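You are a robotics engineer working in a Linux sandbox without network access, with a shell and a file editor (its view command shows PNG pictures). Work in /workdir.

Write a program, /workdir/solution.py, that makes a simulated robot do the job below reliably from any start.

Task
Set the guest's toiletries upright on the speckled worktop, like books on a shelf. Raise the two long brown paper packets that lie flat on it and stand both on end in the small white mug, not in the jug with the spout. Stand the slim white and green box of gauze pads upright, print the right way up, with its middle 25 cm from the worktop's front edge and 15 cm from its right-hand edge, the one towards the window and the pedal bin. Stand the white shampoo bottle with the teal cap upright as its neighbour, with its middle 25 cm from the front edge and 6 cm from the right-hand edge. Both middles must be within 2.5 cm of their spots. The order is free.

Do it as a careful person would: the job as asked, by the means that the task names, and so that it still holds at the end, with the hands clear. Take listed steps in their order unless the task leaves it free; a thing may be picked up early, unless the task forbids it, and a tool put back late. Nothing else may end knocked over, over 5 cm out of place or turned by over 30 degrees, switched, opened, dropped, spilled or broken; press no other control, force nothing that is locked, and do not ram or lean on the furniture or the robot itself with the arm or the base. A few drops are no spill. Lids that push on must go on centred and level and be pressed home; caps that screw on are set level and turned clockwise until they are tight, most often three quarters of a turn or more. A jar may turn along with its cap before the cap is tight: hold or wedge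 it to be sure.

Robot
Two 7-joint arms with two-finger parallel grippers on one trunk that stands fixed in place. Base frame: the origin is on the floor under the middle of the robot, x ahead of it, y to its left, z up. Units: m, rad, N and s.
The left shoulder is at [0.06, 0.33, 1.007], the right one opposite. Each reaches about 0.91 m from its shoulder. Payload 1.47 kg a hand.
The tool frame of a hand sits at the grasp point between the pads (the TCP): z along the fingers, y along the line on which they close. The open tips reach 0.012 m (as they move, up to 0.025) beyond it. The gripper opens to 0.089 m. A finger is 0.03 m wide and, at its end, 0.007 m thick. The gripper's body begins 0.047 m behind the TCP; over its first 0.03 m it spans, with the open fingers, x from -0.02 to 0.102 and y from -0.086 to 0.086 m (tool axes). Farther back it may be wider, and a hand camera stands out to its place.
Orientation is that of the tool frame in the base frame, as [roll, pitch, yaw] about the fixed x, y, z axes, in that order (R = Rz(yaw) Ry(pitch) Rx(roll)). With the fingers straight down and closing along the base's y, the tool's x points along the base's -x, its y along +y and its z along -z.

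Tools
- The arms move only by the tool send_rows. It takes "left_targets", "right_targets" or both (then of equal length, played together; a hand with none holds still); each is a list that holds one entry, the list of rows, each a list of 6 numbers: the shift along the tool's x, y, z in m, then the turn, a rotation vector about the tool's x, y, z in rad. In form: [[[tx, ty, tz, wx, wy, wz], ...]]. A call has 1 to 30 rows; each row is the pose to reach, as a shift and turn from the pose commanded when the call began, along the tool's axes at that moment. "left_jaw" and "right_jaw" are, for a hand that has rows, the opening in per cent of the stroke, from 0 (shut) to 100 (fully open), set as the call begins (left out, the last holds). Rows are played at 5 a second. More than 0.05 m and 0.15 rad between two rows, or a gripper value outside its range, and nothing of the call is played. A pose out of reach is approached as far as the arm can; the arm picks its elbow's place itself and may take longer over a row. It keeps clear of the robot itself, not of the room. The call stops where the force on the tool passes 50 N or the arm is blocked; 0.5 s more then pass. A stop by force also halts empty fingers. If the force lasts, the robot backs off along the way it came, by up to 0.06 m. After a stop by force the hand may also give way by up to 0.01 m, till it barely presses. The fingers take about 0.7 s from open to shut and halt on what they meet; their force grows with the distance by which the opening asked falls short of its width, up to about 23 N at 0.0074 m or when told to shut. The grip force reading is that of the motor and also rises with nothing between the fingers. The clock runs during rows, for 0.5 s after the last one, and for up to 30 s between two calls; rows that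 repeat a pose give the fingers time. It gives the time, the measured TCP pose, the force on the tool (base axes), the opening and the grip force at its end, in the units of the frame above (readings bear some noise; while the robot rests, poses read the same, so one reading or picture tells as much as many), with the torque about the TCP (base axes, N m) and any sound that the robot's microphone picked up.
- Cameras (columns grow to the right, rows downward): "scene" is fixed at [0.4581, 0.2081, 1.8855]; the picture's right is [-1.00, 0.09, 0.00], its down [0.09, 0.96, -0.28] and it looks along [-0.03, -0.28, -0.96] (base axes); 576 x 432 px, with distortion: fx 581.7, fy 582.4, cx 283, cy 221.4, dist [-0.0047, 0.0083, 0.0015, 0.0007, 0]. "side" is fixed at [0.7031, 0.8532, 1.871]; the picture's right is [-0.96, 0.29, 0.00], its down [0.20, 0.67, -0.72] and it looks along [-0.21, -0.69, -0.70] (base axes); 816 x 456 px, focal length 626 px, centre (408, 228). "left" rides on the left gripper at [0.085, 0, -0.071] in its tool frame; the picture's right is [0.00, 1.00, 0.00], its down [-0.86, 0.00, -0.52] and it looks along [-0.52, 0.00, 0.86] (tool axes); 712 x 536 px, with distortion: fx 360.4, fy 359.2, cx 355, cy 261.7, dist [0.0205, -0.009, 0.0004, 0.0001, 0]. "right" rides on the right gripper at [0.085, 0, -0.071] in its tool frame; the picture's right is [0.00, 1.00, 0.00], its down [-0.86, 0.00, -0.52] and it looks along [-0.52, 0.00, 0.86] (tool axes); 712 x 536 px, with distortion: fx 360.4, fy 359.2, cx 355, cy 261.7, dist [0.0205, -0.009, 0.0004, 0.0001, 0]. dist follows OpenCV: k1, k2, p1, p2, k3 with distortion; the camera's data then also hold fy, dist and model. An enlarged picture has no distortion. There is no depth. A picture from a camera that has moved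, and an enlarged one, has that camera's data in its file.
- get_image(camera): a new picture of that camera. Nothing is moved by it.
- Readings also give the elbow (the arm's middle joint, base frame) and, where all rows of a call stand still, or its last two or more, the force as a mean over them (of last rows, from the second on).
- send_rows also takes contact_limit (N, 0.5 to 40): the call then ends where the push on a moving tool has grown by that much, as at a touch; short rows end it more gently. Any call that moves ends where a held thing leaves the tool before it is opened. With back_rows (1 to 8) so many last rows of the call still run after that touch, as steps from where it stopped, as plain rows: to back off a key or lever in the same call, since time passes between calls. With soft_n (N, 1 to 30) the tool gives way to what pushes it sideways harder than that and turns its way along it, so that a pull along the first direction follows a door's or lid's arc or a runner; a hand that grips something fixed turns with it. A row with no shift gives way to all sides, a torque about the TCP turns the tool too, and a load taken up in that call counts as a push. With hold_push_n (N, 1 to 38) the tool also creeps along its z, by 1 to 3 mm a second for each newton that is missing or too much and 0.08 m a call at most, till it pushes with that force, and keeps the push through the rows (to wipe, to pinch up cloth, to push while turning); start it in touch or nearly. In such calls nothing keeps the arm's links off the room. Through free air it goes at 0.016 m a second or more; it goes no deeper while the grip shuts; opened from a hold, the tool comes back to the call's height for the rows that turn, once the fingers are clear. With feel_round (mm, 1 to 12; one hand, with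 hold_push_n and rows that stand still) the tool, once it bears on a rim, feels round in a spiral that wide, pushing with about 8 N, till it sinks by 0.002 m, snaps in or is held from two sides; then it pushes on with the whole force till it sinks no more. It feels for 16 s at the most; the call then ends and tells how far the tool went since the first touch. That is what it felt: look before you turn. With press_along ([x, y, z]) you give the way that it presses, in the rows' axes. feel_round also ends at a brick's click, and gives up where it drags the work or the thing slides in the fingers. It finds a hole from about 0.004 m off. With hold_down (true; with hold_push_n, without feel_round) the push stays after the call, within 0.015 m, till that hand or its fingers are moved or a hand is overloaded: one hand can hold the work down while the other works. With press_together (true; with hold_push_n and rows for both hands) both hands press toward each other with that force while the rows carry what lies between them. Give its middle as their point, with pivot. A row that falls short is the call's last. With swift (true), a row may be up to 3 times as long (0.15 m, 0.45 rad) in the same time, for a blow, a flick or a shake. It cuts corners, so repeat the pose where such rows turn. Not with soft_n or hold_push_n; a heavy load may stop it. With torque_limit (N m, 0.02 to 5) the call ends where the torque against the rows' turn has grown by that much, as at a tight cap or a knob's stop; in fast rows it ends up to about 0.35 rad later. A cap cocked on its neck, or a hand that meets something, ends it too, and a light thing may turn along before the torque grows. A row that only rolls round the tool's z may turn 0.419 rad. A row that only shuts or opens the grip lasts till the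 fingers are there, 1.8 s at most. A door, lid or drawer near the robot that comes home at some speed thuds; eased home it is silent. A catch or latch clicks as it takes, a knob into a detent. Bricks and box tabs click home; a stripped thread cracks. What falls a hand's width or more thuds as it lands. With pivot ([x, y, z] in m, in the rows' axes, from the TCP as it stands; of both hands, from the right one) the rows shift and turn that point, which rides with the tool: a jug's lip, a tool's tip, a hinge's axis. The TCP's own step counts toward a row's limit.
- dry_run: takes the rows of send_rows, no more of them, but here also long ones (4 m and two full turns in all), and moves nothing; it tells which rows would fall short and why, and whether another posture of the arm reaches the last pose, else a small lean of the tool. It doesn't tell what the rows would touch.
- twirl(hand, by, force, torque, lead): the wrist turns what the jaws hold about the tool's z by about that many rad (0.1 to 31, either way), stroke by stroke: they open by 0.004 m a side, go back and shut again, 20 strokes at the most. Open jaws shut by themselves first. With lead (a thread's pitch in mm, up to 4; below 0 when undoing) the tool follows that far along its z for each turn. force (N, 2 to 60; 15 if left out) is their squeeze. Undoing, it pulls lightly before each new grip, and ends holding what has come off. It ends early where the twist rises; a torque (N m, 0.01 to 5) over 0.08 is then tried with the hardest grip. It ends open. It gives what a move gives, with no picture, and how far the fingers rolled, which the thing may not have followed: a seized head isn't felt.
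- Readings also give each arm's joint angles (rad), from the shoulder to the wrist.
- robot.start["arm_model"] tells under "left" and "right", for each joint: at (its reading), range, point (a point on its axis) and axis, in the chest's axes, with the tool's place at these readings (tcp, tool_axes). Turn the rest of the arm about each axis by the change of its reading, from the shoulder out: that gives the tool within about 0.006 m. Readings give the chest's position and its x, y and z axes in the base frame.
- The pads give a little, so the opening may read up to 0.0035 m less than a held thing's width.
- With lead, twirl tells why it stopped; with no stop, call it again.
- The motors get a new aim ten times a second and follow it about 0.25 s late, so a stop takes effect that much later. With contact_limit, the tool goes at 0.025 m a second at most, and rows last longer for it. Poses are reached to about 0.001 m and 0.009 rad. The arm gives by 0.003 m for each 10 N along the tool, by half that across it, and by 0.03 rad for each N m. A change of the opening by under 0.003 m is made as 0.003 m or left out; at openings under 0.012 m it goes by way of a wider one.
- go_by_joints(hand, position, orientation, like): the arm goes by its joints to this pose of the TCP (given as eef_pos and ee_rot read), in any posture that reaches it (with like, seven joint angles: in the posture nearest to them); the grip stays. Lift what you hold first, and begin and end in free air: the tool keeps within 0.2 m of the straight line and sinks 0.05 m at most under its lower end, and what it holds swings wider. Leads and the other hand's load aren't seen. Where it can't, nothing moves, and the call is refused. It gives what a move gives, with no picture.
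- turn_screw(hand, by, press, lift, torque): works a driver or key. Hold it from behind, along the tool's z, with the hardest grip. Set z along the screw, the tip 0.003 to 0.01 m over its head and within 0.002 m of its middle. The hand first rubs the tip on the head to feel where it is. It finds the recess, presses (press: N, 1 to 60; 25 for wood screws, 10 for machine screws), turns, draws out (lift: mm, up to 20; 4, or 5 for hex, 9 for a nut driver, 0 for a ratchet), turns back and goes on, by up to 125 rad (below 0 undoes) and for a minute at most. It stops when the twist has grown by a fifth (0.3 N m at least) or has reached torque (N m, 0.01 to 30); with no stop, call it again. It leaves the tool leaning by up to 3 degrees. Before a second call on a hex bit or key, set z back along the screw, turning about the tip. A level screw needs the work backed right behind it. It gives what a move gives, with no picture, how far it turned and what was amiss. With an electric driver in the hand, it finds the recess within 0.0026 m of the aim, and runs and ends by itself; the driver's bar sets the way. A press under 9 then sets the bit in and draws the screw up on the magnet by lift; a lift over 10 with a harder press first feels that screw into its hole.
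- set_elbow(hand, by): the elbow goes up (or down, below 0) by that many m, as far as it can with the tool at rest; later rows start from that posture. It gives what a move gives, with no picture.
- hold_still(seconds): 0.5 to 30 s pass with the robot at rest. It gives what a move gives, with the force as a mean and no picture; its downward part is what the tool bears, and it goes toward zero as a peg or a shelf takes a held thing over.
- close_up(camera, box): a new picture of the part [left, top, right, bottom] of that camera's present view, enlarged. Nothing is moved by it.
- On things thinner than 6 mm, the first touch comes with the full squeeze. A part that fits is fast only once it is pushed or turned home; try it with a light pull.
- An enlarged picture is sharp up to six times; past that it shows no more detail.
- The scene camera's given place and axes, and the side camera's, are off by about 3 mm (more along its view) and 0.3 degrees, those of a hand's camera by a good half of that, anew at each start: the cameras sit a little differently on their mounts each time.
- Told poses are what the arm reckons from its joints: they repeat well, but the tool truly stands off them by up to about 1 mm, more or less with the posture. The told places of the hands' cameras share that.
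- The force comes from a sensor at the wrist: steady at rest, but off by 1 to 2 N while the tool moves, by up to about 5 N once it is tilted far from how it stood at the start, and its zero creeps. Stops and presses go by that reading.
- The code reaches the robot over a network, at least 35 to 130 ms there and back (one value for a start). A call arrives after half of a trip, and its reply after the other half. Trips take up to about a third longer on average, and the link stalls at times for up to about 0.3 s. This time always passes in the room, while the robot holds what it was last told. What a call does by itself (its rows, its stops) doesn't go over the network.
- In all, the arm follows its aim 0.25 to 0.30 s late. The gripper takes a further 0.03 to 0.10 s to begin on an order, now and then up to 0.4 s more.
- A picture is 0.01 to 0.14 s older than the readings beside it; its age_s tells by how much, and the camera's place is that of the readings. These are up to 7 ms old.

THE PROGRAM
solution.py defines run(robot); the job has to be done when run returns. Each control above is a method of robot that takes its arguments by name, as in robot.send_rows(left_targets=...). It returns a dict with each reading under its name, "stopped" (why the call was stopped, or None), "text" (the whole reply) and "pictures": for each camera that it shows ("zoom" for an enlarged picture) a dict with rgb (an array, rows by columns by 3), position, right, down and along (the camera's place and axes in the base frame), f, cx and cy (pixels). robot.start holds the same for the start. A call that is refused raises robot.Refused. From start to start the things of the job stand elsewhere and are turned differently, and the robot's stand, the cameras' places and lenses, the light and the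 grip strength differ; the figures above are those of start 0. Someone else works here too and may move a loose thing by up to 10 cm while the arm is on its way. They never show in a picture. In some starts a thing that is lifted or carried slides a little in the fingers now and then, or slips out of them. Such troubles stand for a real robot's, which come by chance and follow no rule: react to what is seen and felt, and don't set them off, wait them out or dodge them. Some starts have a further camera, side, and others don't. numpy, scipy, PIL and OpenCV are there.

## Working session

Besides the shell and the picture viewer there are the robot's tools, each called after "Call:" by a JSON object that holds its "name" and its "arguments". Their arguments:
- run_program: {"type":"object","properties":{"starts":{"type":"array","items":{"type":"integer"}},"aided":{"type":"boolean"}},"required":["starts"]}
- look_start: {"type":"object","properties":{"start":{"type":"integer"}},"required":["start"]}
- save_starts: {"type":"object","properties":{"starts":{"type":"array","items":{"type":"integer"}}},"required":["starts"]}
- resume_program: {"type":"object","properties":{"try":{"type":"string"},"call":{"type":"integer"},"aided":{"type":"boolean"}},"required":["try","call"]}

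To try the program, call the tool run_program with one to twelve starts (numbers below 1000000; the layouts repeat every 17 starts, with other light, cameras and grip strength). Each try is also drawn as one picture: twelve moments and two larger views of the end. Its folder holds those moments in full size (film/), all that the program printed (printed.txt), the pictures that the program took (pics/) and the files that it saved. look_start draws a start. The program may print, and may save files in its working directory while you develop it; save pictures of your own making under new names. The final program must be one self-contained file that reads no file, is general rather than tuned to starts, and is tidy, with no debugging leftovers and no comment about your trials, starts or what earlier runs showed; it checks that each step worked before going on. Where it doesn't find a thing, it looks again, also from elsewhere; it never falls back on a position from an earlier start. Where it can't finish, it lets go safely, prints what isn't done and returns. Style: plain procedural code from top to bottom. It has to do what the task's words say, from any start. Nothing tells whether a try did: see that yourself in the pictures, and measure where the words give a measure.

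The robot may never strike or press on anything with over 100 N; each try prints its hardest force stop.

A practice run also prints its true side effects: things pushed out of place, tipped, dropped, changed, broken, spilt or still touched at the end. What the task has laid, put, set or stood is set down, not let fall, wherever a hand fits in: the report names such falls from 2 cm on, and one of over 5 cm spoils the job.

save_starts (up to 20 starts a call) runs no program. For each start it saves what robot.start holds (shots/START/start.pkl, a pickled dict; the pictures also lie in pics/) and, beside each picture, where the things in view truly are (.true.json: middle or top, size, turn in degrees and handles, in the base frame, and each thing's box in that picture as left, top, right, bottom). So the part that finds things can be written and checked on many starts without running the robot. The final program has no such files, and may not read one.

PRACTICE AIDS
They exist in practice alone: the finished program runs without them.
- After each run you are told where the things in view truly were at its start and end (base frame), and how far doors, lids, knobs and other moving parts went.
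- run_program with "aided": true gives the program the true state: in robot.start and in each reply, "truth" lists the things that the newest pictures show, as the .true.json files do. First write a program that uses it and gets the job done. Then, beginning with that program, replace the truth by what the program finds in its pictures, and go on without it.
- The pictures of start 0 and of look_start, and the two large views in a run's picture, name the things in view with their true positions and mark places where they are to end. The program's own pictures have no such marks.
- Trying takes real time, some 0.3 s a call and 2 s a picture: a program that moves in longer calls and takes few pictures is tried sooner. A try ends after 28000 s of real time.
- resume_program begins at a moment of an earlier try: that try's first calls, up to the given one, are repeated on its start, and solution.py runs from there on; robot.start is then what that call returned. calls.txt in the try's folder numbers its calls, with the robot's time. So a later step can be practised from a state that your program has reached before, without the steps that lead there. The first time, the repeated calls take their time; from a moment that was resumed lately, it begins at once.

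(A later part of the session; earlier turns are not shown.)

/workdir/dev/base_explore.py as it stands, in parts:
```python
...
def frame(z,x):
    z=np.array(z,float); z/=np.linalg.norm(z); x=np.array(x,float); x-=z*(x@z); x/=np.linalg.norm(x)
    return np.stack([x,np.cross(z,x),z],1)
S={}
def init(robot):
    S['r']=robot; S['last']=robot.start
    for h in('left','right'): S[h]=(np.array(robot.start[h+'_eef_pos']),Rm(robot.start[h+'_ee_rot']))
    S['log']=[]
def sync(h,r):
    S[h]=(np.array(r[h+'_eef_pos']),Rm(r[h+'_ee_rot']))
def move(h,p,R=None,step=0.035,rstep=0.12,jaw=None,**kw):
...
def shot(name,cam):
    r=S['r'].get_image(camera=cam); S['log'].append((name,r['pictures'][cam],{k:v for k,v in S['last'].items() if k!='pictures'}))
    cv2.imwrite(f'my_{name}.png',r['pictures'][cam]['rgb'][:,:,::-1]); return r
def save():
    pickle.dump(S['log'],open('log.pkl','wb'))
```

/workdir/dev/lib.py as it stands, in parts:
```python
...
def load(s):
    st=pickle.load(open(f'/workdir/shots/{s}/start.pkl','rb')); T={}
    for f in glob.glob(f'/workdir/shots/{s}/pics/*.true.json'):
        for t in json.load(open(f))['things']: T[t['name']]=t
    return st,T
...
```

View /workdir/dev/v.png

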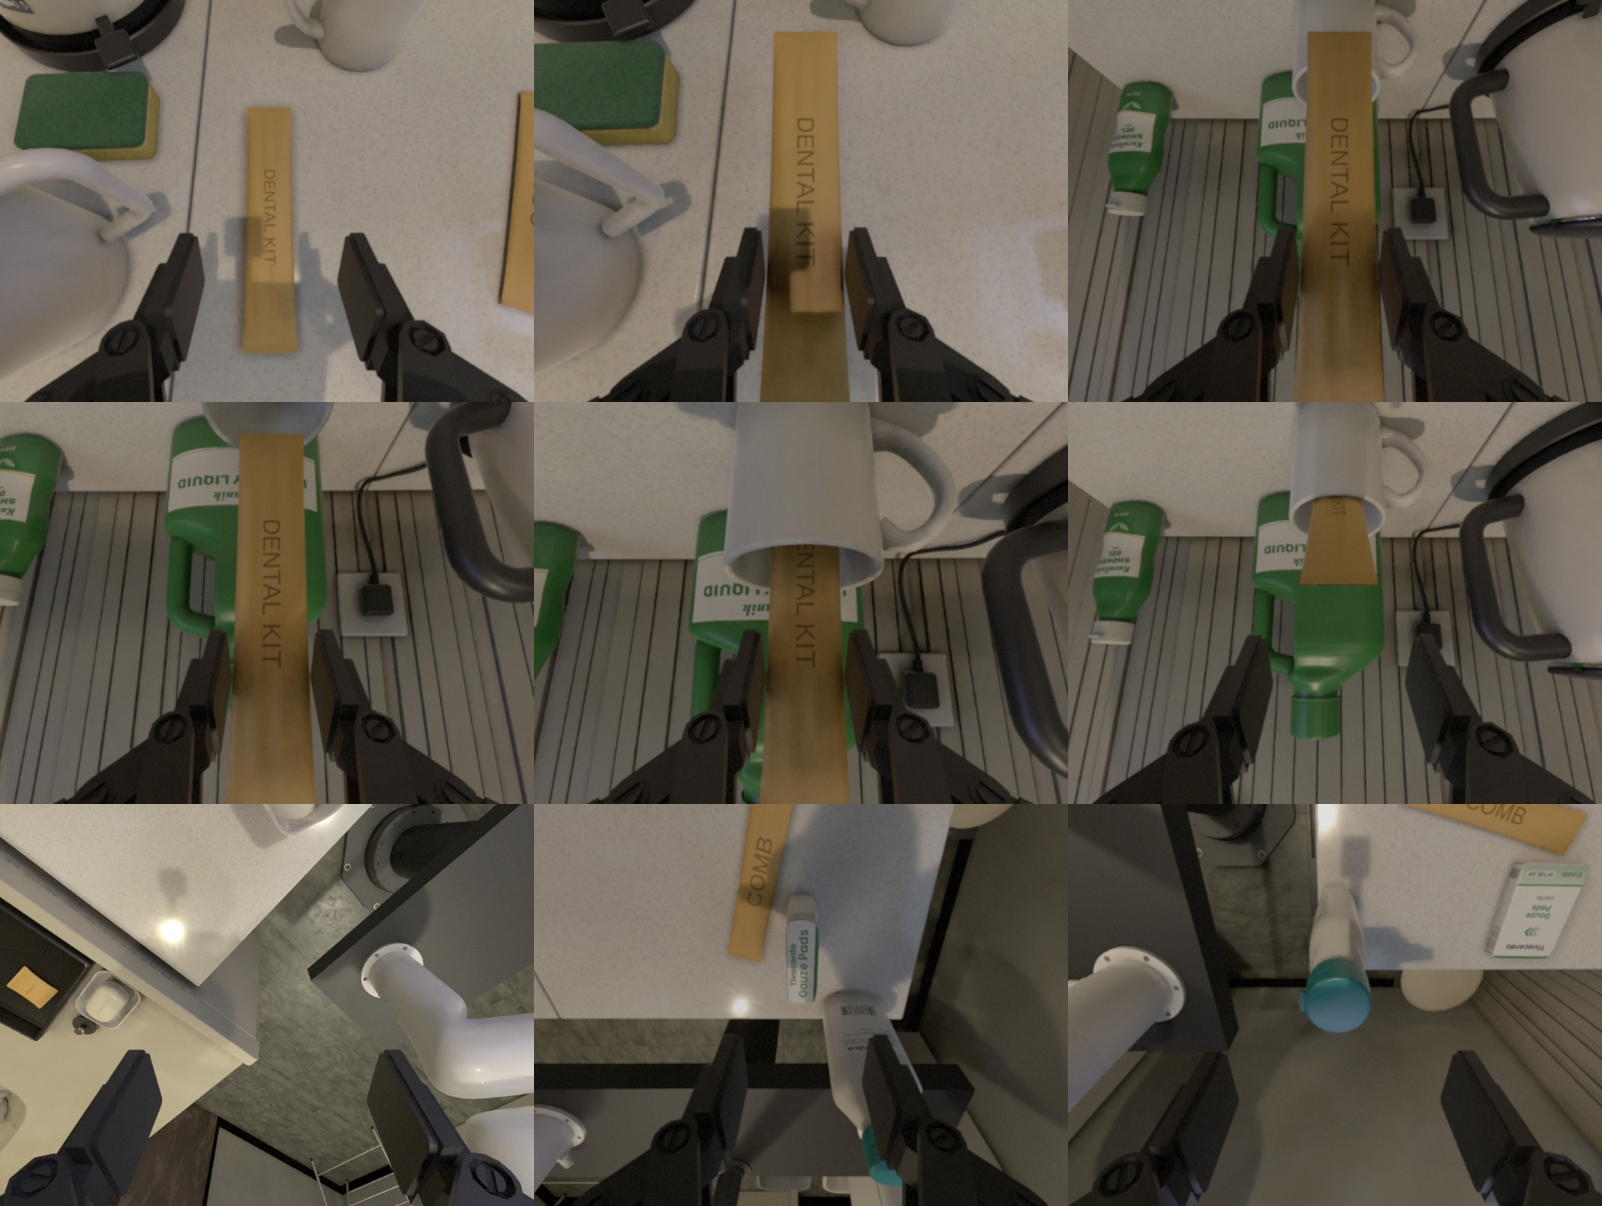

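```bash
cd /workdir; cat dev/base_explore.py > solution.py; cat >> solution.py <<'E'
def grip(j,h='right',n=5):
    r=S['r'].send_rows(**{h+'_targets':[[[0]*6]*n],h+'_jaw':j}); S['last']=r
    print('grip',j,r[h+'_opening'],r[h+'_grasp_force'],r[h+'_wrist_force'],r[h+'_wrist_torque'],r['stopped'],r['time_s'])
    return r
Z=[]
def zoom():
    r=S['r'].close_up(camera='side',box=[365,125,475,245]); Z.append(cv2.resize(r['pictures']['zoom']['rgb'],(385,420)))
def run(robot):
    init(robot)
    B=frame([0,0,-1],[0,1,0])
    zoom(); grip(0); zoom(); grip(100,n=1); zoom(); robot.hold_still(seconds=1); zoom()
    move('right',[0.356,-0.22,0.939],B,contact_limit=4); zoom()
    grip(70);zoom();grip(55);zoom();grip(0);zoom()
    cv2.imwrite('my_z.png',(255*(np.vstack([np.hstack(Z[:4]),np.hstack(Z[4:])])[:,:,::-1]/255.)**0.7).astype('uint8'))
E
```

```text
(no output)
```

Call:
{"name": "resume_program", "arguments": {"try": "003_start0", "call": 63}}

```text
start 0: the program ran to its end; ended at 111 s after 15 calls; force stops 0; side effects: shampoo tipped; plasters tipped; shampoo on the floor; picture: runs/004_start0/film.png
truly, at the start (base frame, m): dental kit packet middle [0.489, 0.103, 0.776], turned 92.0 degrees; mug middle [0.664, 0.041, 0.817], turned 100.0 degrees; comb packet middle [0.428, -0.065, 0.774], turned -106.0 degrees; shampoo bottle middle [0.356, -0.22, 0.867], turned -90.0 degrees; wash cupboard worktop top [0.609, -0.062, 0.77], turned -90.0 degrees; box of gauze pads middle [0.46, -0.155, 0.822], turned 0.0 degrees; shampoo bottle flip lid middle [0.356, -0.22, 0.97], turned to -0.0 degrees (shut 0.0, open 150.0); white jug middle [0.45, 0.242, 0.843], turned -60.0 degrees; kettle lid middle [0.711, 0.279, 0.985], turned to -0.0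 degrees (shut 0.0, open 82.0); shower gel bottle flip lid middle [0.8, -0.25, 0.95], turned to -0.0 degrees (shut 0.0, open 150.0); lid middle [0.8, 0.0, 1.036], turned -90.0 degrees
truly, at the end (base frame, m): dental kit packet middle [0.643, 0.024, 0.86], turned -90.0 degrees; mug middle [0.664, 0.041, 0.817], turned 100.0 degrees; comb packet middle [0.515, -0.112, 0.774], turned -105.0 degrees; shampoo bottle middle [0.098, -0.404, 0.022], turned -115.0 degrees; wash cupboard worktop top [0.609, -0.062, 0.77], turned -90.0 degrees; box of gauze pads middle [0.584, -0.213, 0.783], turned -1.0 degrees; wash cupboard drawer middle [0.545, -0.062, 0.641], slid to 0.0 (shut 0.0, open 0.415); white jug middle [0.45, 0.242, 0.843], turned -60.0 degrees; kettle lid middle [0.711, 0.279, 0.985], turned to -0.0 degrees (shut 0.0, open 82.0); shower gel bottle flip lid middle [0.8, -0.25, 0.95], turned to -0.0 degrees (shut 0.0, open 150.0)
truly, parts that move: shampoo bottle flip lid turns from 0 (shut) to 150 (open) degrees: -0 at the start, -0 to 0.1 on the way, 0 at the end; kettle lid turns from 0 (shut) to 82 (open) degrees: -0 at the start, -0 to -0 on the way, -0 at the end; shower gel bottle flip lid turns from 0 (shut) to 150 (open) degrees: -0 at the start, -0 to -0 on the way, -0 at the end; kettle switch turns from 0 (shut) to 14 (open) degrees: 0 at the start, 0 to 0 on the way, 0 at the end; wash cupboard drawer slides from 0 (shut) to 415 (open) mm: 0 at the start, 0 to 0 on the way, 0 at the end; top drawer unit drawer slides from 0 (shut) to 415 (open) mm: 0 at the start, 0 to 0 on the way, 0 at the end
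grip 0 0.0424 21.5 [0.6, -0.2, 0.0] [0.0, -0.15, 0.0] None 100.5
grip 100 0.0888 0.0 [-0.3, -0.5, -0.1] [0.07, -0.02, 0.0] None 101.8
right -> [ 0.356 -0.22   0.939] at [0.3554, -0.2196, 0.9386] [-3.14, -0.003, 1.578] q [1.321, -0.78, -0.838, 2.562, -0.585, 1.225, -0.705] open 0.0888 F [-0.3, -0.2, 0.0] stop None [] t 104.8
grip 70 0.0621 0.0 [-0.2, 0.1, -0.1] [0.0, -0.04, 0.01] None 106.7
grip 55 0.0489 0.1 [-0.4, 0.1, 0.1] [-0.02, -0.07, 0.01] None 108.6
grip 0 0.0 18.7 [-0.3, 0.0, 0.0] [0.01, -0.04, 0.01] None 110.8
```

View /workdir/runs/004_start0/my_z.png

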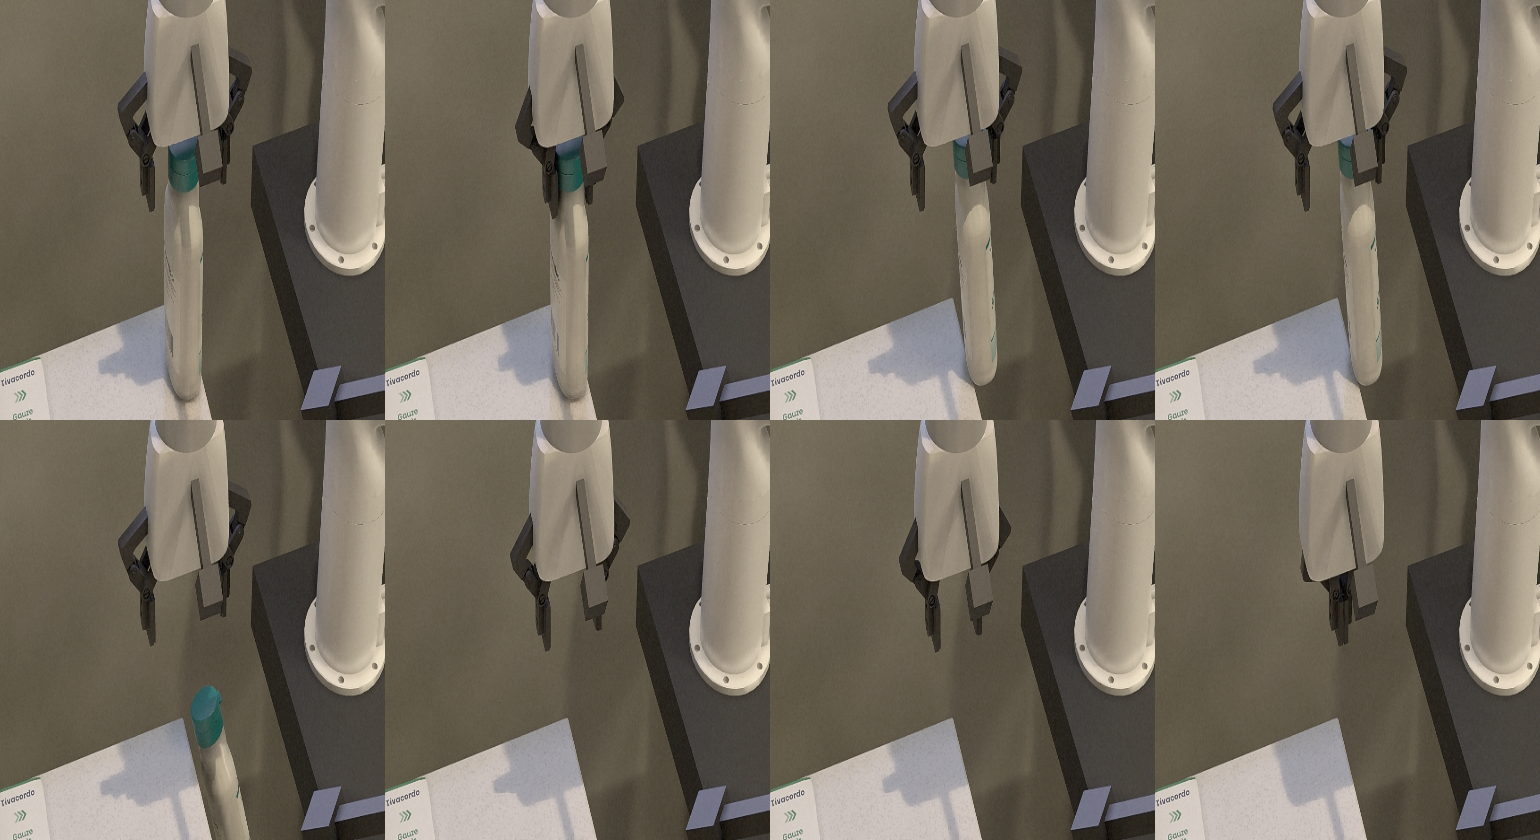

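```bash
cd /workdir; grep -E '^right -> \[0.645 0.024 0.94' runs/003_start0/printed.txt | cut -c1-200; cat dev/base_explore.py > solution.py; cat >> solution.py <<'E'
def project(p,P):
    d=np.asarray(P,float)-p['position']; z=d@p['along']
    return np.stack([p['cx']+p['f']*(d@p['right'])/z,p['cy']+p['f']*(d@p['down'])/z],-1)
def campose(pos,az,tilt):
    a=np.radians(tilt+31.1); h=np.array([np.cos(np.radians(az)),np.sin(np.radians(az)),0])
    R=frame(h*np.sin(a)+[0,0,-np.cos(a)],h*np.cos(a)+[0,0,np.sin(a)])
    return np.array(pos)-R@[0.085,0,-0.071],R
def zoom(name,cam,c,r):
    p=S['r'].get_image(camera=cam)['pictures'][cam]
    uv=project(p,[np.array(c)+np.array([i,j,k])*r for i in(-1,1) for j in(-1,1) for k in(-1,1)])
    H,W=p['rgb'].shape[:2]
    box=[int(max(0,uv[:,0].min())),int(max(0,uv[:,1].min())),int(min(W,uv[:,0].max())),int(min(H,uv[:,1].max()))]
    r=S['r'].close_up(camera=cam,box=box); z=r['pictures']['zoom']; print(name,box,{k:(v.shape if k=='rgb' else v) for k,v in z.items() if k in('rgb','f','cx','cy','fy','dist')},np.round(z['along'],3),np.round(p['along'],3))
    S['log'].append((name,z,{k:v for k,v in S['last'].items() if k!='pictures'}));S['log'].append((name+'_full',p,{k:v for k,v in S['last'].items() if k!='pictures'}))
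    cv2.imwrite(f'my_{name}.png',z['rgb'][:,:,::-1])
def run(robot):
    init(robot)
    fr,ri,z0=0.336,-0.242,0.77
    p,R=campose([fr+0.04,ri+0.64,z0+0.52],-70,28)
    r=robot.go_by_joints(hand='left',position=p.tolist(),orientation=Rot.from_matrix(R).as_euler('xyz').tolist(),like=[0,0,0,1.8,0,1.0,0]); print(r['left_joint angles'],r['time_s']); sync('left',r)
    move('right',[0.40,-0.2,1.2],frame([0,0,-1],[0,1,0]))
    c=[fr+0.2,ri+0.25,z0+0.05]; rr=np.array([0.24,0.3,0.05])
    move('right',*campose([fr+0.12,ri+0.36,z0+0.62],0,-8)); zoom('s2','right',c,rr)
    move('right',*campose([fr+0.12,ri+0.05,z0+0.62],0,-8)); zoom('s1','right',c,rr); zoom('s3','left',c,rr)
    b=[0.463,0.01,0.822]; rb=np.array([0.04,0.02,0.055])
    zoom('b_left','left',b,rb); zoom('t_left','left',[0.365,-0.15,0.87],np.array([0.025,0.04,0.105]))
    move('right',*campose([0.46,-0.22,1.16],90,30)); zoom('b_right','right',b,rb); zoom('arm','left',[0.35,-0.3,1.15],np.array([0.2,0.2,0.2]))
    move('right',*campose([0.25,0.0,1.16],0,30)); zoom('b_front','right',b,rb); zoom('t_front','right',[0.365,-0.15,0.87],np.array([0.025,0.04,0.105]))
    move('right',*campose([0.62,-0.05,1.16],0,-31)); zoom('b_back','right',b,rb); zoom('t_back','right',[0.365,-0.15,0.87],np.array([0.025,0.04,0.105]))
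    zoom('arm2','left',[0.45,-0.15,1.15],np.array([0.2,0.2,0.2]))
    move('right',*campose([0.46,0.01,1.16],0,0)); zoom('b_top','right',b,rb); zoom('mug','right',[0.655,0.088,0.817],np.array([0.06,0.06,0.05]))
    zoom('mug_l','left',[0.655,0.088,0.817],np.array([0.06,0.06,0.05])); zoom('jug','right',[0.45,0.292,0.843],np.array([0.08,0.08,0.07]))
    move('right',*campose([0.365,-0.15,1.2],0,0)); zoom('t_top','right',[0.365,-0.15,0.87],np.array([0.025,0.04,0.105]))
    save()
E
```

```text
right -> [0.645 0.024 0.94 ] at [0.6445, 0.0244, 0.9407] [3.138, 0.791, 3.135] q [1.323, 0.578, -0.831, 1.859, -0.312, 0.244, -2.136] open 0.0383 F [0.9, -0.7, -0.7] stop None [] t 48.3
```

Call:
{"name": "run_program", "arguments": {"starts": [10]}}

```text
start 10: the program ran to its end; ended at 26 s after 43 calls; force stops 0; side effects: none; picture: runs/005_start10/film.png
truly, at the start (base frame, m): dental kit packet middle [0.46, 0.16, 0.776], turned -90.0 degrees; mug middle [0.655, 0.088, 0.817], turned -98.0 degrees; comb packet middle [0.529, -0.145, 0.774], turned -133.0 degrees; shampoo bottle middle [0.365, -0.15, 0.867], turned -90.0 degrees; wash cupboard worktop top [0.609, -0.012, 0.77], turned -90.0 degrees; box of gauze pads middle [0.463, 0.01, 0.822], turned 0.0 degrees; shampoo bottle flip lid middle [0.365, -0.15, 0.97], turned to -0.0 degrees (shut 0.0, open 150.0); white jug middle [0.45, 0.292, 0.843], turned -60.0 degrees; kettle lid middle [0.711, 0.329, 0.985], turned to -0.0 degrees (shut 0.0, open 82.0); lid middle [0.8, 0.05, 1.036], turned -90.0 degrees; kettle switch middle [0.613, 0.277, 0.808], turned to 0.0 degrees (shut 0.0, open 14.0); sponge middle [0.565, 0.3, 0.786]
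truly, at the end (base frame, m): dental kit packet middle [0.46, 0.16, 0.776], turned -90.0 degrees; mug middle [0.655, 0.088, 0.817], turned -98.0 degrees; comb packet middle [0.529, -0.145, 0.774], turned -133.0 degrees; shampoo bottle middle [0.365, -0.15, 0.867], turned -90.0 degrees; wash cupboard worktop top [0.609, -0.012, 0.77], turned -90.0 degrees; box of gauze pads middle [0.463, 0.01, 0.822], turned 0.0 degrees; shampoo bottle flip lid middle [0.365, -0.15, 0.97], turned to -0.0 degrees (shut 0.0, open 150.0); white jug middle [0.45, 0.292, 0.843], turned -60.0 degrees; kettle lid middle [0.711, 0.329, 0.985], turned to -0.0 degrees (shut 0.0, open 82.0); sponge middle [0.565, 0.3, 0.786]
truly, parts that move: shampoo bottle flip lid turns from 0 (shut) to 150 (open) degrees: -0 at the start, -0 to -0 on the way, -0 at the end; kettle lid turns from 0 (shut) to 82 (open) degrees: -0 at the start, -0 to -0 on the way, -0 at the end; kettle switch turns from 0 (shut) to 14 (open) degrees: 0 at the start, 0 to 0 on the way, 0 at the end; shower gel bottle flip lid turns from 0 (shut) to 150 (open) degrees: -0 at the start, -0 to -0 on the way, -0 at the end; wash cupboard drawer slides from 0 (shut) to 415 (open) mm: 0 at the start, 0 to 0 on the way, 0 at the end
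w the measured one [] t 15.7
b_right [253, 160, 343, 249] {'f': 2176.8, 'cx': 699.6, 'cy': 615.4, 'rgb': (539, 712, 3)} [ 0.017  0.264 -0.964] [ 0.018  0.264 -0.964]
arm [360, 0, 712, 125] {'f': 736.4, 'cx': -10.1, 'cy': 562.3, 'rgb': (539, 712, 3)} [ 0.162 -0.443 -0.882] [ 0.162 -0.443 -0.882]
right -> [0.271 0.    1.051] at [0.3649, -0.0936, 1.0927] [-3.089, -0.914, 0.406] q [0.51, -0.942, 0.197, 2.829, -0.068, 0.346, 0.323] open 0.0887 F [0.3, 0.2, 0.7] stop stopped in row 7 (right hand): the arm was blocked (upper arm on something outside); the commanded pose is now the measured one [] t 18.7
b_front [271, 211, 350, 320] {'f': 1775.7, 'cx': 574.9, 'cy': 250.5, 'rgb': (539, 712, 3)} [ 0.315  0.184 -0.931] [ 0.314  0.183 -0.931]
t_front [367, 367, 534, 526] {'f': 1230.1, 'cx': 32.0, 'cy': -358.3, 'rgb': (539, 712, 3)} [ 0.315  0.184 -0.931] [ 0.315  0.184 -0.931]
right -> [ 0.535 -0.05   1.089] at [0.5346, -0.0495, 1.0891] [3.14, 0.002, 0.002] q [0.36, 0.281, 0.22, 1.342, -0.061, 1.527, 0.571] open 0.0887 F [-0.2, -0.3, 0.3] stop None [] t 21.4
b_back [258, 167, 321, 284] {'f': 1655.4, 'cx': 656.5, 'cy': 436.0, 'rgb': (539, 712, 3)} [-0.518 -0.004 -0.856] [-0.518 -0.004 -0.856]
t_back [399, 255, 537, 433] {'f': 1092.4, 'cx': 15.0, 'cy': 20.3, 'rgb': (539, 712, 3)} [-0.516 -0.004 -0.857] [-0.516 -0.004 -0.856]
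arm2 [15, 0, 712, 187] {'f': 371.9, 'cx': 347.2, 'cy': 283.9, 'rgb': (539, 712, 3)} [ 0.162 -0.443 -0.882] [ 0.162 -0.443 -0.882]
right -> [0.424 0.01  1.055] at [0.4237, 0.0102, 1.0553] [-3.142, -0.548, 0.002] q [0.482, -0.213, 0.391, 2.15, -0.44, 0.871, 1.108] open 0.0887 F [0.9, 0.3, 0.7] stop None [] t 23.6
b_top [329, 206, 380, 309] {'f': 1879.9, 'cx': 358.5, 'cy': 291.3, 'rgb': (539, 712, 3)} [ 0.004  0.    -1.   ] [ 0.005 -0.    -1.   ]
mug [185, 0, 339, 137] {'f': 1426.3, 'cx': 721.9, 'cy': 1031.5, 'rgb': (539, 712, 3)} [ 0.003  0.    -1.   ] [ 0.004  0.    -1.   ]
mug_l [199, 134, 312, 246] {'f': 1731.6, 'cx': 832.5, 'cy': 614.2, 'rgb': (539, 712, 3)} [ 0.162 -0.443 -0.882] [ 0.162 -0.443 -0.882]
jug [0, 157, 166, 393] {'f': 825.4, 'cx': 832.9, 'cy': 239.3, 'rgb': (539, 712, 3)} [ 0.003  0.    -1.   ] [ 0.003  0.    -1.   ]
right -> [ 0.329 -0.15   1.095] at [0.3287, -0.1501, 1.0949] [-3.14, -0.546, 0.002] q [0.606, -0.895, 0.155, 2.545, -0.26, 1.079, 0.801] open 0.0887 F [0.1, 0.3, 0.2] stop None [] t 26.2
t_top [290, 221, 419, 302] {'f': 1990.2, 'cx': 358.6, 'cy': 270.4, 'rgb': (539, 712, 3)} [ 0.002  0.    -1.   ] [ 0.002  0.001 -1.   ]
```

```bash
cd /workdir/runs/005_start10; head -9 printed.txt | cut -c1-330; python3 -c "
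import cv2,numpy as np
r=lambda n: cv2.resize(cv2.imread('my_%s.png'%n),(475,360),interpolation=cv2.INTER_AREA)
g=lambda a:(255*np.clip(a/170.,0,1)**0.8).astype('uint8')
N=['s1','s2','s3','b_left','b_right','b_front','b_back','b_top','t_left','t_front','t_back','t_top','mug','mug_l','jug','arm2']
cv2.imwrite('/workdir/dev/v.png',g(np.vstack([np.hstack([r(n) for n in N[i:i+4]]) for i in(0,4,8,12)])))"
```

```text
[0.553, -0.888, -0.873, 2.18, 0.379, 1.407, -1.415] 2.0
right -> [ 0.4 -0.2  1.2] at [0.4, -0.2003, 1.1997] [3.142, -0.003, 1.574] q [0.733, -0.302, -0.281, 1.658, -0.08, 1.773, -1.124] open 0.0887 F [0.5, 0.0, 0.1] stop None [] t 5.4
right -> [0.406 0.118 1.291] at [0.4048, 0.1058, 1.2863] [3.131, -0.391, 0.063] q [1.044, 0.529, 0.072, 0.421, -0.408, 1.963, 0.84] open 0.0887 F [0.8, 0.3, 0.0] stop None [] t 8.8
s2 [208, 0, 675, 330] {'f': 554.2, 'cx': 225.1, 'cy': 417.0, 'rgb': (539, 712, 3)} [-0.151 -0.021 -0.988] [-0.151 -0.021 -0.988]
right -> [ 0.406 -0.192  1.291] at [0.4216, -0.2038, 1.2894] [3.133, -0.391, 0.063] q [0.668, -0.419, -0.147, 1.616, -0.237, 1.588, 0.415] open 0.0887 F [0.3, 0.1, 0.8] stop None [] t 11.7
s1 [0, 0, 436, 329] {'f': 592.2, 'cx': 578.3, 'cy': 427.9, 'rgb': (539, 712, 3)} [-0.151 -0.018 -0.988] [-0.151 -0.018 -0.988]
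s3 [94, 21, 524, 406] {'f': 505.5, 'cx': 419.5, 'cy': 336.4, 'rgb': (539, 712, 3)} [ 0.162 -0.443 -0.882] [ 0.162 -0.443 -0.882]
b_left [359, 146, 418, 220] {'f': 2619.3, 'cx': 112.7, 'cy': 842.4, 'rgb': (539, 712, 3)} [ 0.162 -0.443 -0.882] [ 0.162 -0.443 -0.882]
t_left [439, 33, 515, 176] {'f': 1364.7, 'cx': -103.7, 'cy': 863.2, 'rgb': (539, 712, 3)} [ 0.162 -0.443 -0.882] [ 0.162 -0.443 -0.882]
```

View /workdir/dev/v.png

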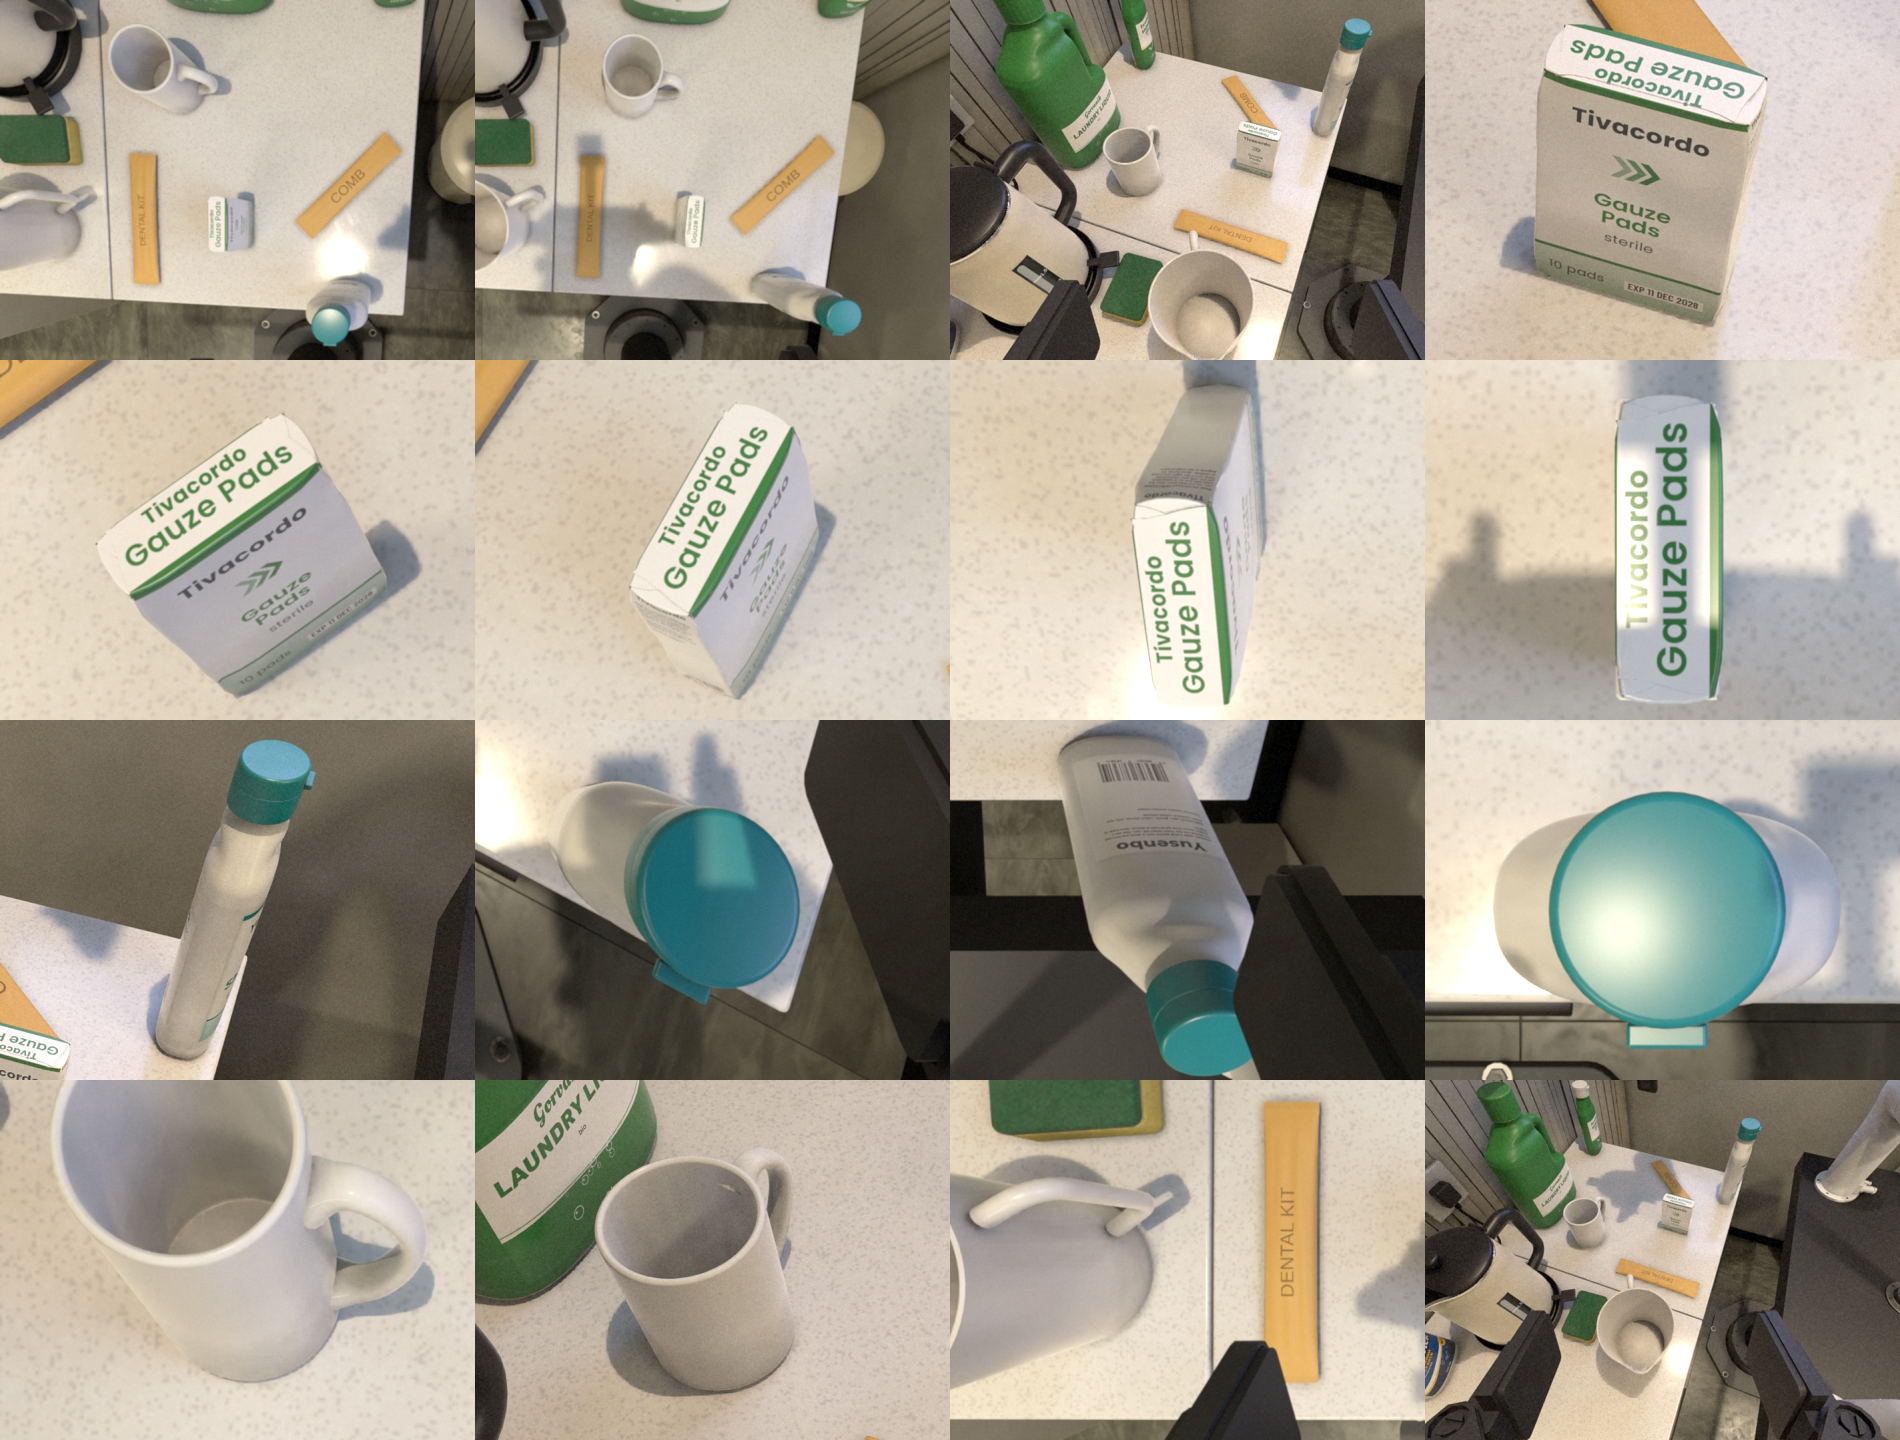

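```bash
cd /workdir/runs/005_start10; grep blocked printed.txt | cut -c1-300; cd /workdir/dev; cat > t4.py <<'E'
from lib import *
ims=[]
for s,c in((12,'side'),(0,'side'),(11,'scene'),(6,'side')):
    st,T=load(s); p=st['pictures'][c]; im=(255*(p['rgb']/255.)**0.6).astype('uint8')[:,:,::-1].copy()
    im=cv2.copyMakeBorder(im,0,456-im.shape[0],0,816-im.shape[1],0)
    cx,cy,_=T['wash cupboard worktop']['top']
    for x in np.arange(-1.2,-0.69,0.1):
        for y in np.arange(-0.6,0.61,0.2):
            u=project(p,[cx+x,cy+y,0]); 
            cv2.circle(im,tuple(int(v) for v in u),2,(0,0,255),-1); cv2.putText(im,'%.1f,%.1f'%(x,y),tuple(int(v) for v in u),0,0.3,(0,255,255),1)
    ims.append(im); print(s,cx,cy,p['position'])
cv2.imwrite('v.png',np.vstack([np.hstack(ims[:2]),np.hstack(ims[2:])]))
E
python3 t4.py
```

```text
right -> [ 0.46  -0.199  1.051] at [0.4526, -0.2085, 1.1479] [-2.948, -0.764, 0.836] q [1.035, -0.84, -0.73, 2.313, 0.002, 0.909, -0.586] open 0.0887 F [0.0, -0.3, 0.1] stop stopped in row 10 (right hand): the arm was blocked (forearm on something outside); the commanded pose is now the measured one
right -> [0.271 0.    1.051] at [0.3649, -0.0936, 1.0927] [-3.089, -0.914, 0.406] q [0.51, -0.942, 0.197, 2.829, -0.068, 0.346, 0.323] open 0.0887 F [0.3, 0.2, 0.7] stop stopped in row 7 (right hand): the arm was blocked (upper arm on something outside); the commanded pose is now the measured one []
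12 0.609 -0.012 [0.4482 1.0776 2.2291]
0 0.609 -0.062 [0.7031 0.8532 1.871 ]
11 0.559 -0.012 [0.5065 0.1118 2.2687]
6 0.609 -0.012 [0.5914 0.7777 1.4145]
```

View /workdir/dev/v.png

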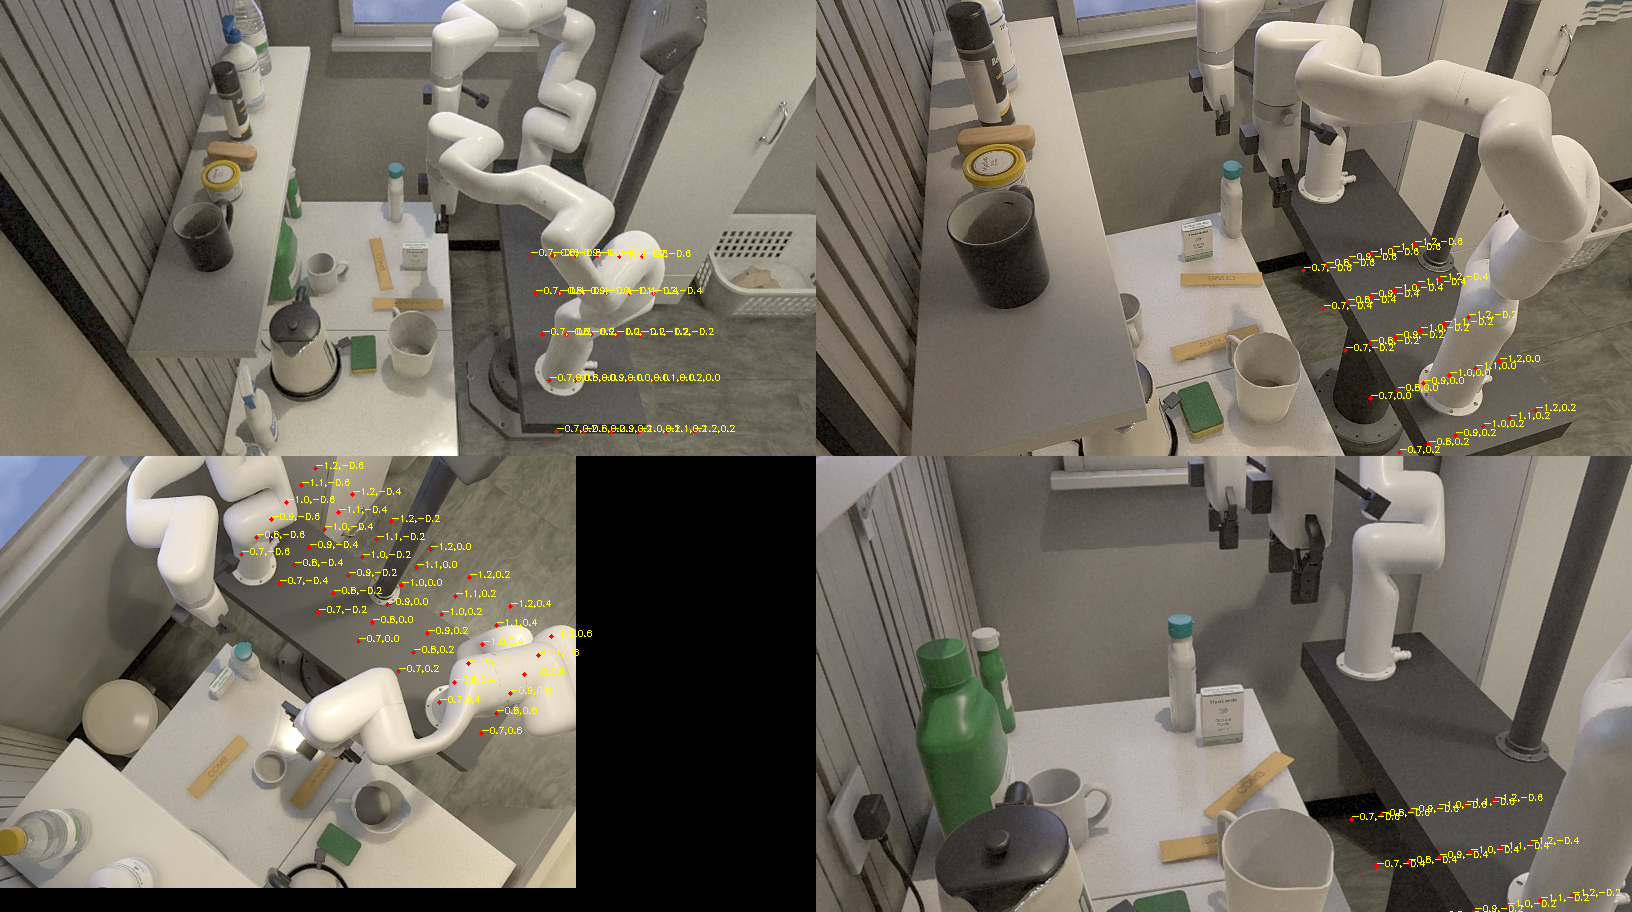

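```bash
cd /workdir; cat dev/base_explore.py > solution.py; cat >> solution.py <<'E'
def campose(pos,az,tilt):
    a=np.radians(tilt+31.1); h=np.array([np.cos(np.radians(az)),np.sin(np.radians(az)),0])
    R=frame(h*np.sin(a)+[0,0,-np.cos(a)],h*np.cos(a)+[0,0,np.sin(a)])
    return np.array(pos)-R@[0.085,0,-0.071],R
def go(h,p,R,like):
    r=S['r'].go_by_joints(hand=h,position=list(map(float,p)),orientation=Rot.from_matrix(R).as_euler('xyz').tolist(),like=like); print(h,r[h+'_joint angles'],r['time_s'],r['stopped']); sync(h,r); S['last']=r
def run(robot):
    init(robot)
    go('left',*campose([0.36,0.40,1.29],-70,28),[0,0,0,1.8,0,1.0,0])
    a=np.radians(45)
    go('right',[0.52,-0.1,1.05],frame([1,0,-1],[1,0,0]),[0.4,0,0,1.8,0,1.0,0.4])
    move('left',*campose([0.42,0.30,1.35],-105,62)); shot('a','left')
    move('left',*campose([0.52,0.25,1.25],-120,62)); shot('b','left')
    move('left',*campose([0.30,0.25,1.5],-95,50)); shot('c','left')
    shot('s','side'); shot('sc','scene')
    save()
E
```

```text
(no output)
```

Call:
{"name": "run_program", "arguments": {"starts": [12]}}

```text
start 12: the program ran to its end; ended at 16 s after 10 calls; force stops 0; side effects: none; picture: runs/006_start12/film.png
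truly, at the start (base frame, m): dental kit packet middle [0.452, 0.14, 0.776], turned -91.0 degrees; mug middle [0.671, 0.064, 0.817], turned -165.0 degrees; comb packet middle [0.531, 0.001, 0.774], turned 13.0 degrees; shampoo bottle middle [0.489, -0.188, 0.867], turned -90.0 degrees; wash cupboard worktop top [0.609, -0.012, 0.77], turned -90.0 degrees; box of gauze pads middle [0.432, 0.013, 0.822], turned 0.0 degrees; shampoo bottle flip lid middle [0.489, -0.188, 0.97], turned to -0.0 degrees (shut 0.0, open 150.0); white jug middle [0.45, 0.292, 0.843], turned -60.0 degrees; kettle lid middle [0.711, 0.329, 0.985], turned to -0.0 degrees (shut 0.0, open 82.0); kettle switch middle [0.613, 0.277, 0.808], turned to 0.0 degrees (shut 0.0, open 14.0); sponge middle [0.565, 0.3, 0.786]; lid middle [0.8, 0.05, 1.036], turned -90.0 degrees
truly, at the end (base frame, m): dental kit packet middle [0.452, 0.14, 0.776], turned -91.0 degrees; mug middle [0.671, 0.064, 0.817], turned -165.0 degrees; comb packet middle [0.531, 0.001, 0.774], turned 13.0 degrees; shampoo bottle middle [0.489, -0.188, 0.867], turned -90.0 degrees; wash cupboard worktop top [0.609, -0.012, 0.77], turned -90.0 degrees; box of gauze pads middle [0.432, 0.013, 0.822], turned 0.0 degrees; shampoo bottle flip lid middle [0.489, -0.188, 0.97], turned to -0.0 degrees (shut 0.0, open 150.0); shower gel bottle flip lid middle [0.8, -0.2, 0.95], turned to -0.0 degrees (shut 0.0, open 150.0); shower gel bottle middle [0.8, -0.2, 0.858], turned -80.0 degrees; laundry detergent middle [0.8, 0.05, 0.911], turned -90.0 degrees; wash cupboard drawer middle [0.545, -0.012, 0.641], slid to 0.0 (shut 0.0, open 0.415)
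truly, parts that move: shampoo bottle flip lid turns from 0 (shut) to 150 (open) degrees: -0 at the start, -0 to -0 on the way, -0 at the end; kettle lid turns from 0 (shut) to 82 (open) degrees: -0 at the start, -0 to -0 on the way, -0 at the end; kettle switch turns from 0 (shut) to 14 (open) degrees: 0 at the start, 0 to 0 on the way, 0 at the end; shower gel bottle flip lid turns from 0 (shut) to 150 (open) degrees: -0 at the start, -0 to -0 on the way, -0 at the end; wash cupboard drawer slides from 0 (shut) to 415 (open) mm: 0 at the start, 0 to 0 on the way, 0 at the end
left [0.518, -0.934, -0.853, 2.204, 0.358, 1.426, -1.393] 2.1 None
right [-0.068, -0.333, 0.567, 2.386, -0.525, 0.394, 0.956] 6.8 None
left -> [0.4   0.227 1.269] at [0.3994, 0.2266, 1.2692] [0.044, -1.522, 1.258] q [1.306, -0.89, -1.162, 2.042, 0.826, 1.492, -1.583] open 0.0889 F [-0.1, 3.4, 1.2] stop None [] t 9.1
left -> [0.482 0.185 1.169] at [0.4815, 0.1837, 1.1693] [-0.051, -1.517, 1.098] q [1.967, -0.986, -1.63, 1.709, 0.623, 1.621, -1.696] open 0.0889 F [0.2, 2.9, 1.0] stop None [] t 11.5
left -> [0.295 0.193 1.405] at [0.2944, 0.1935, 1.4047] [-3.117, -1.415, -1.691] q [0.955, -0.923, -0.592, 1.963, 0.819, 1.386, -1.14] open 0.0889 F [-1.5, 3.4, 1.2] stop None [] t 15.0
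```

```bash
cd /workdir/runs/006_start12; python3 -c "
import cv2,numpy as np
r=lambda n: cv2.imread('my_%s.png'%n)
g=lambda a:(255*np.clip(a/200.,0,1)**0.6).astype('uint8')
s=cv2.copyMakeBorder(r('s')[:,104:],0,80,0,0,0)
cv2.imwrite('/workdir/dev/v.png',g(np.vstack([np.hstack([r('a'),r('b')]),np.hstack([r('c'),s])])))"
```

```text
(no output)
```

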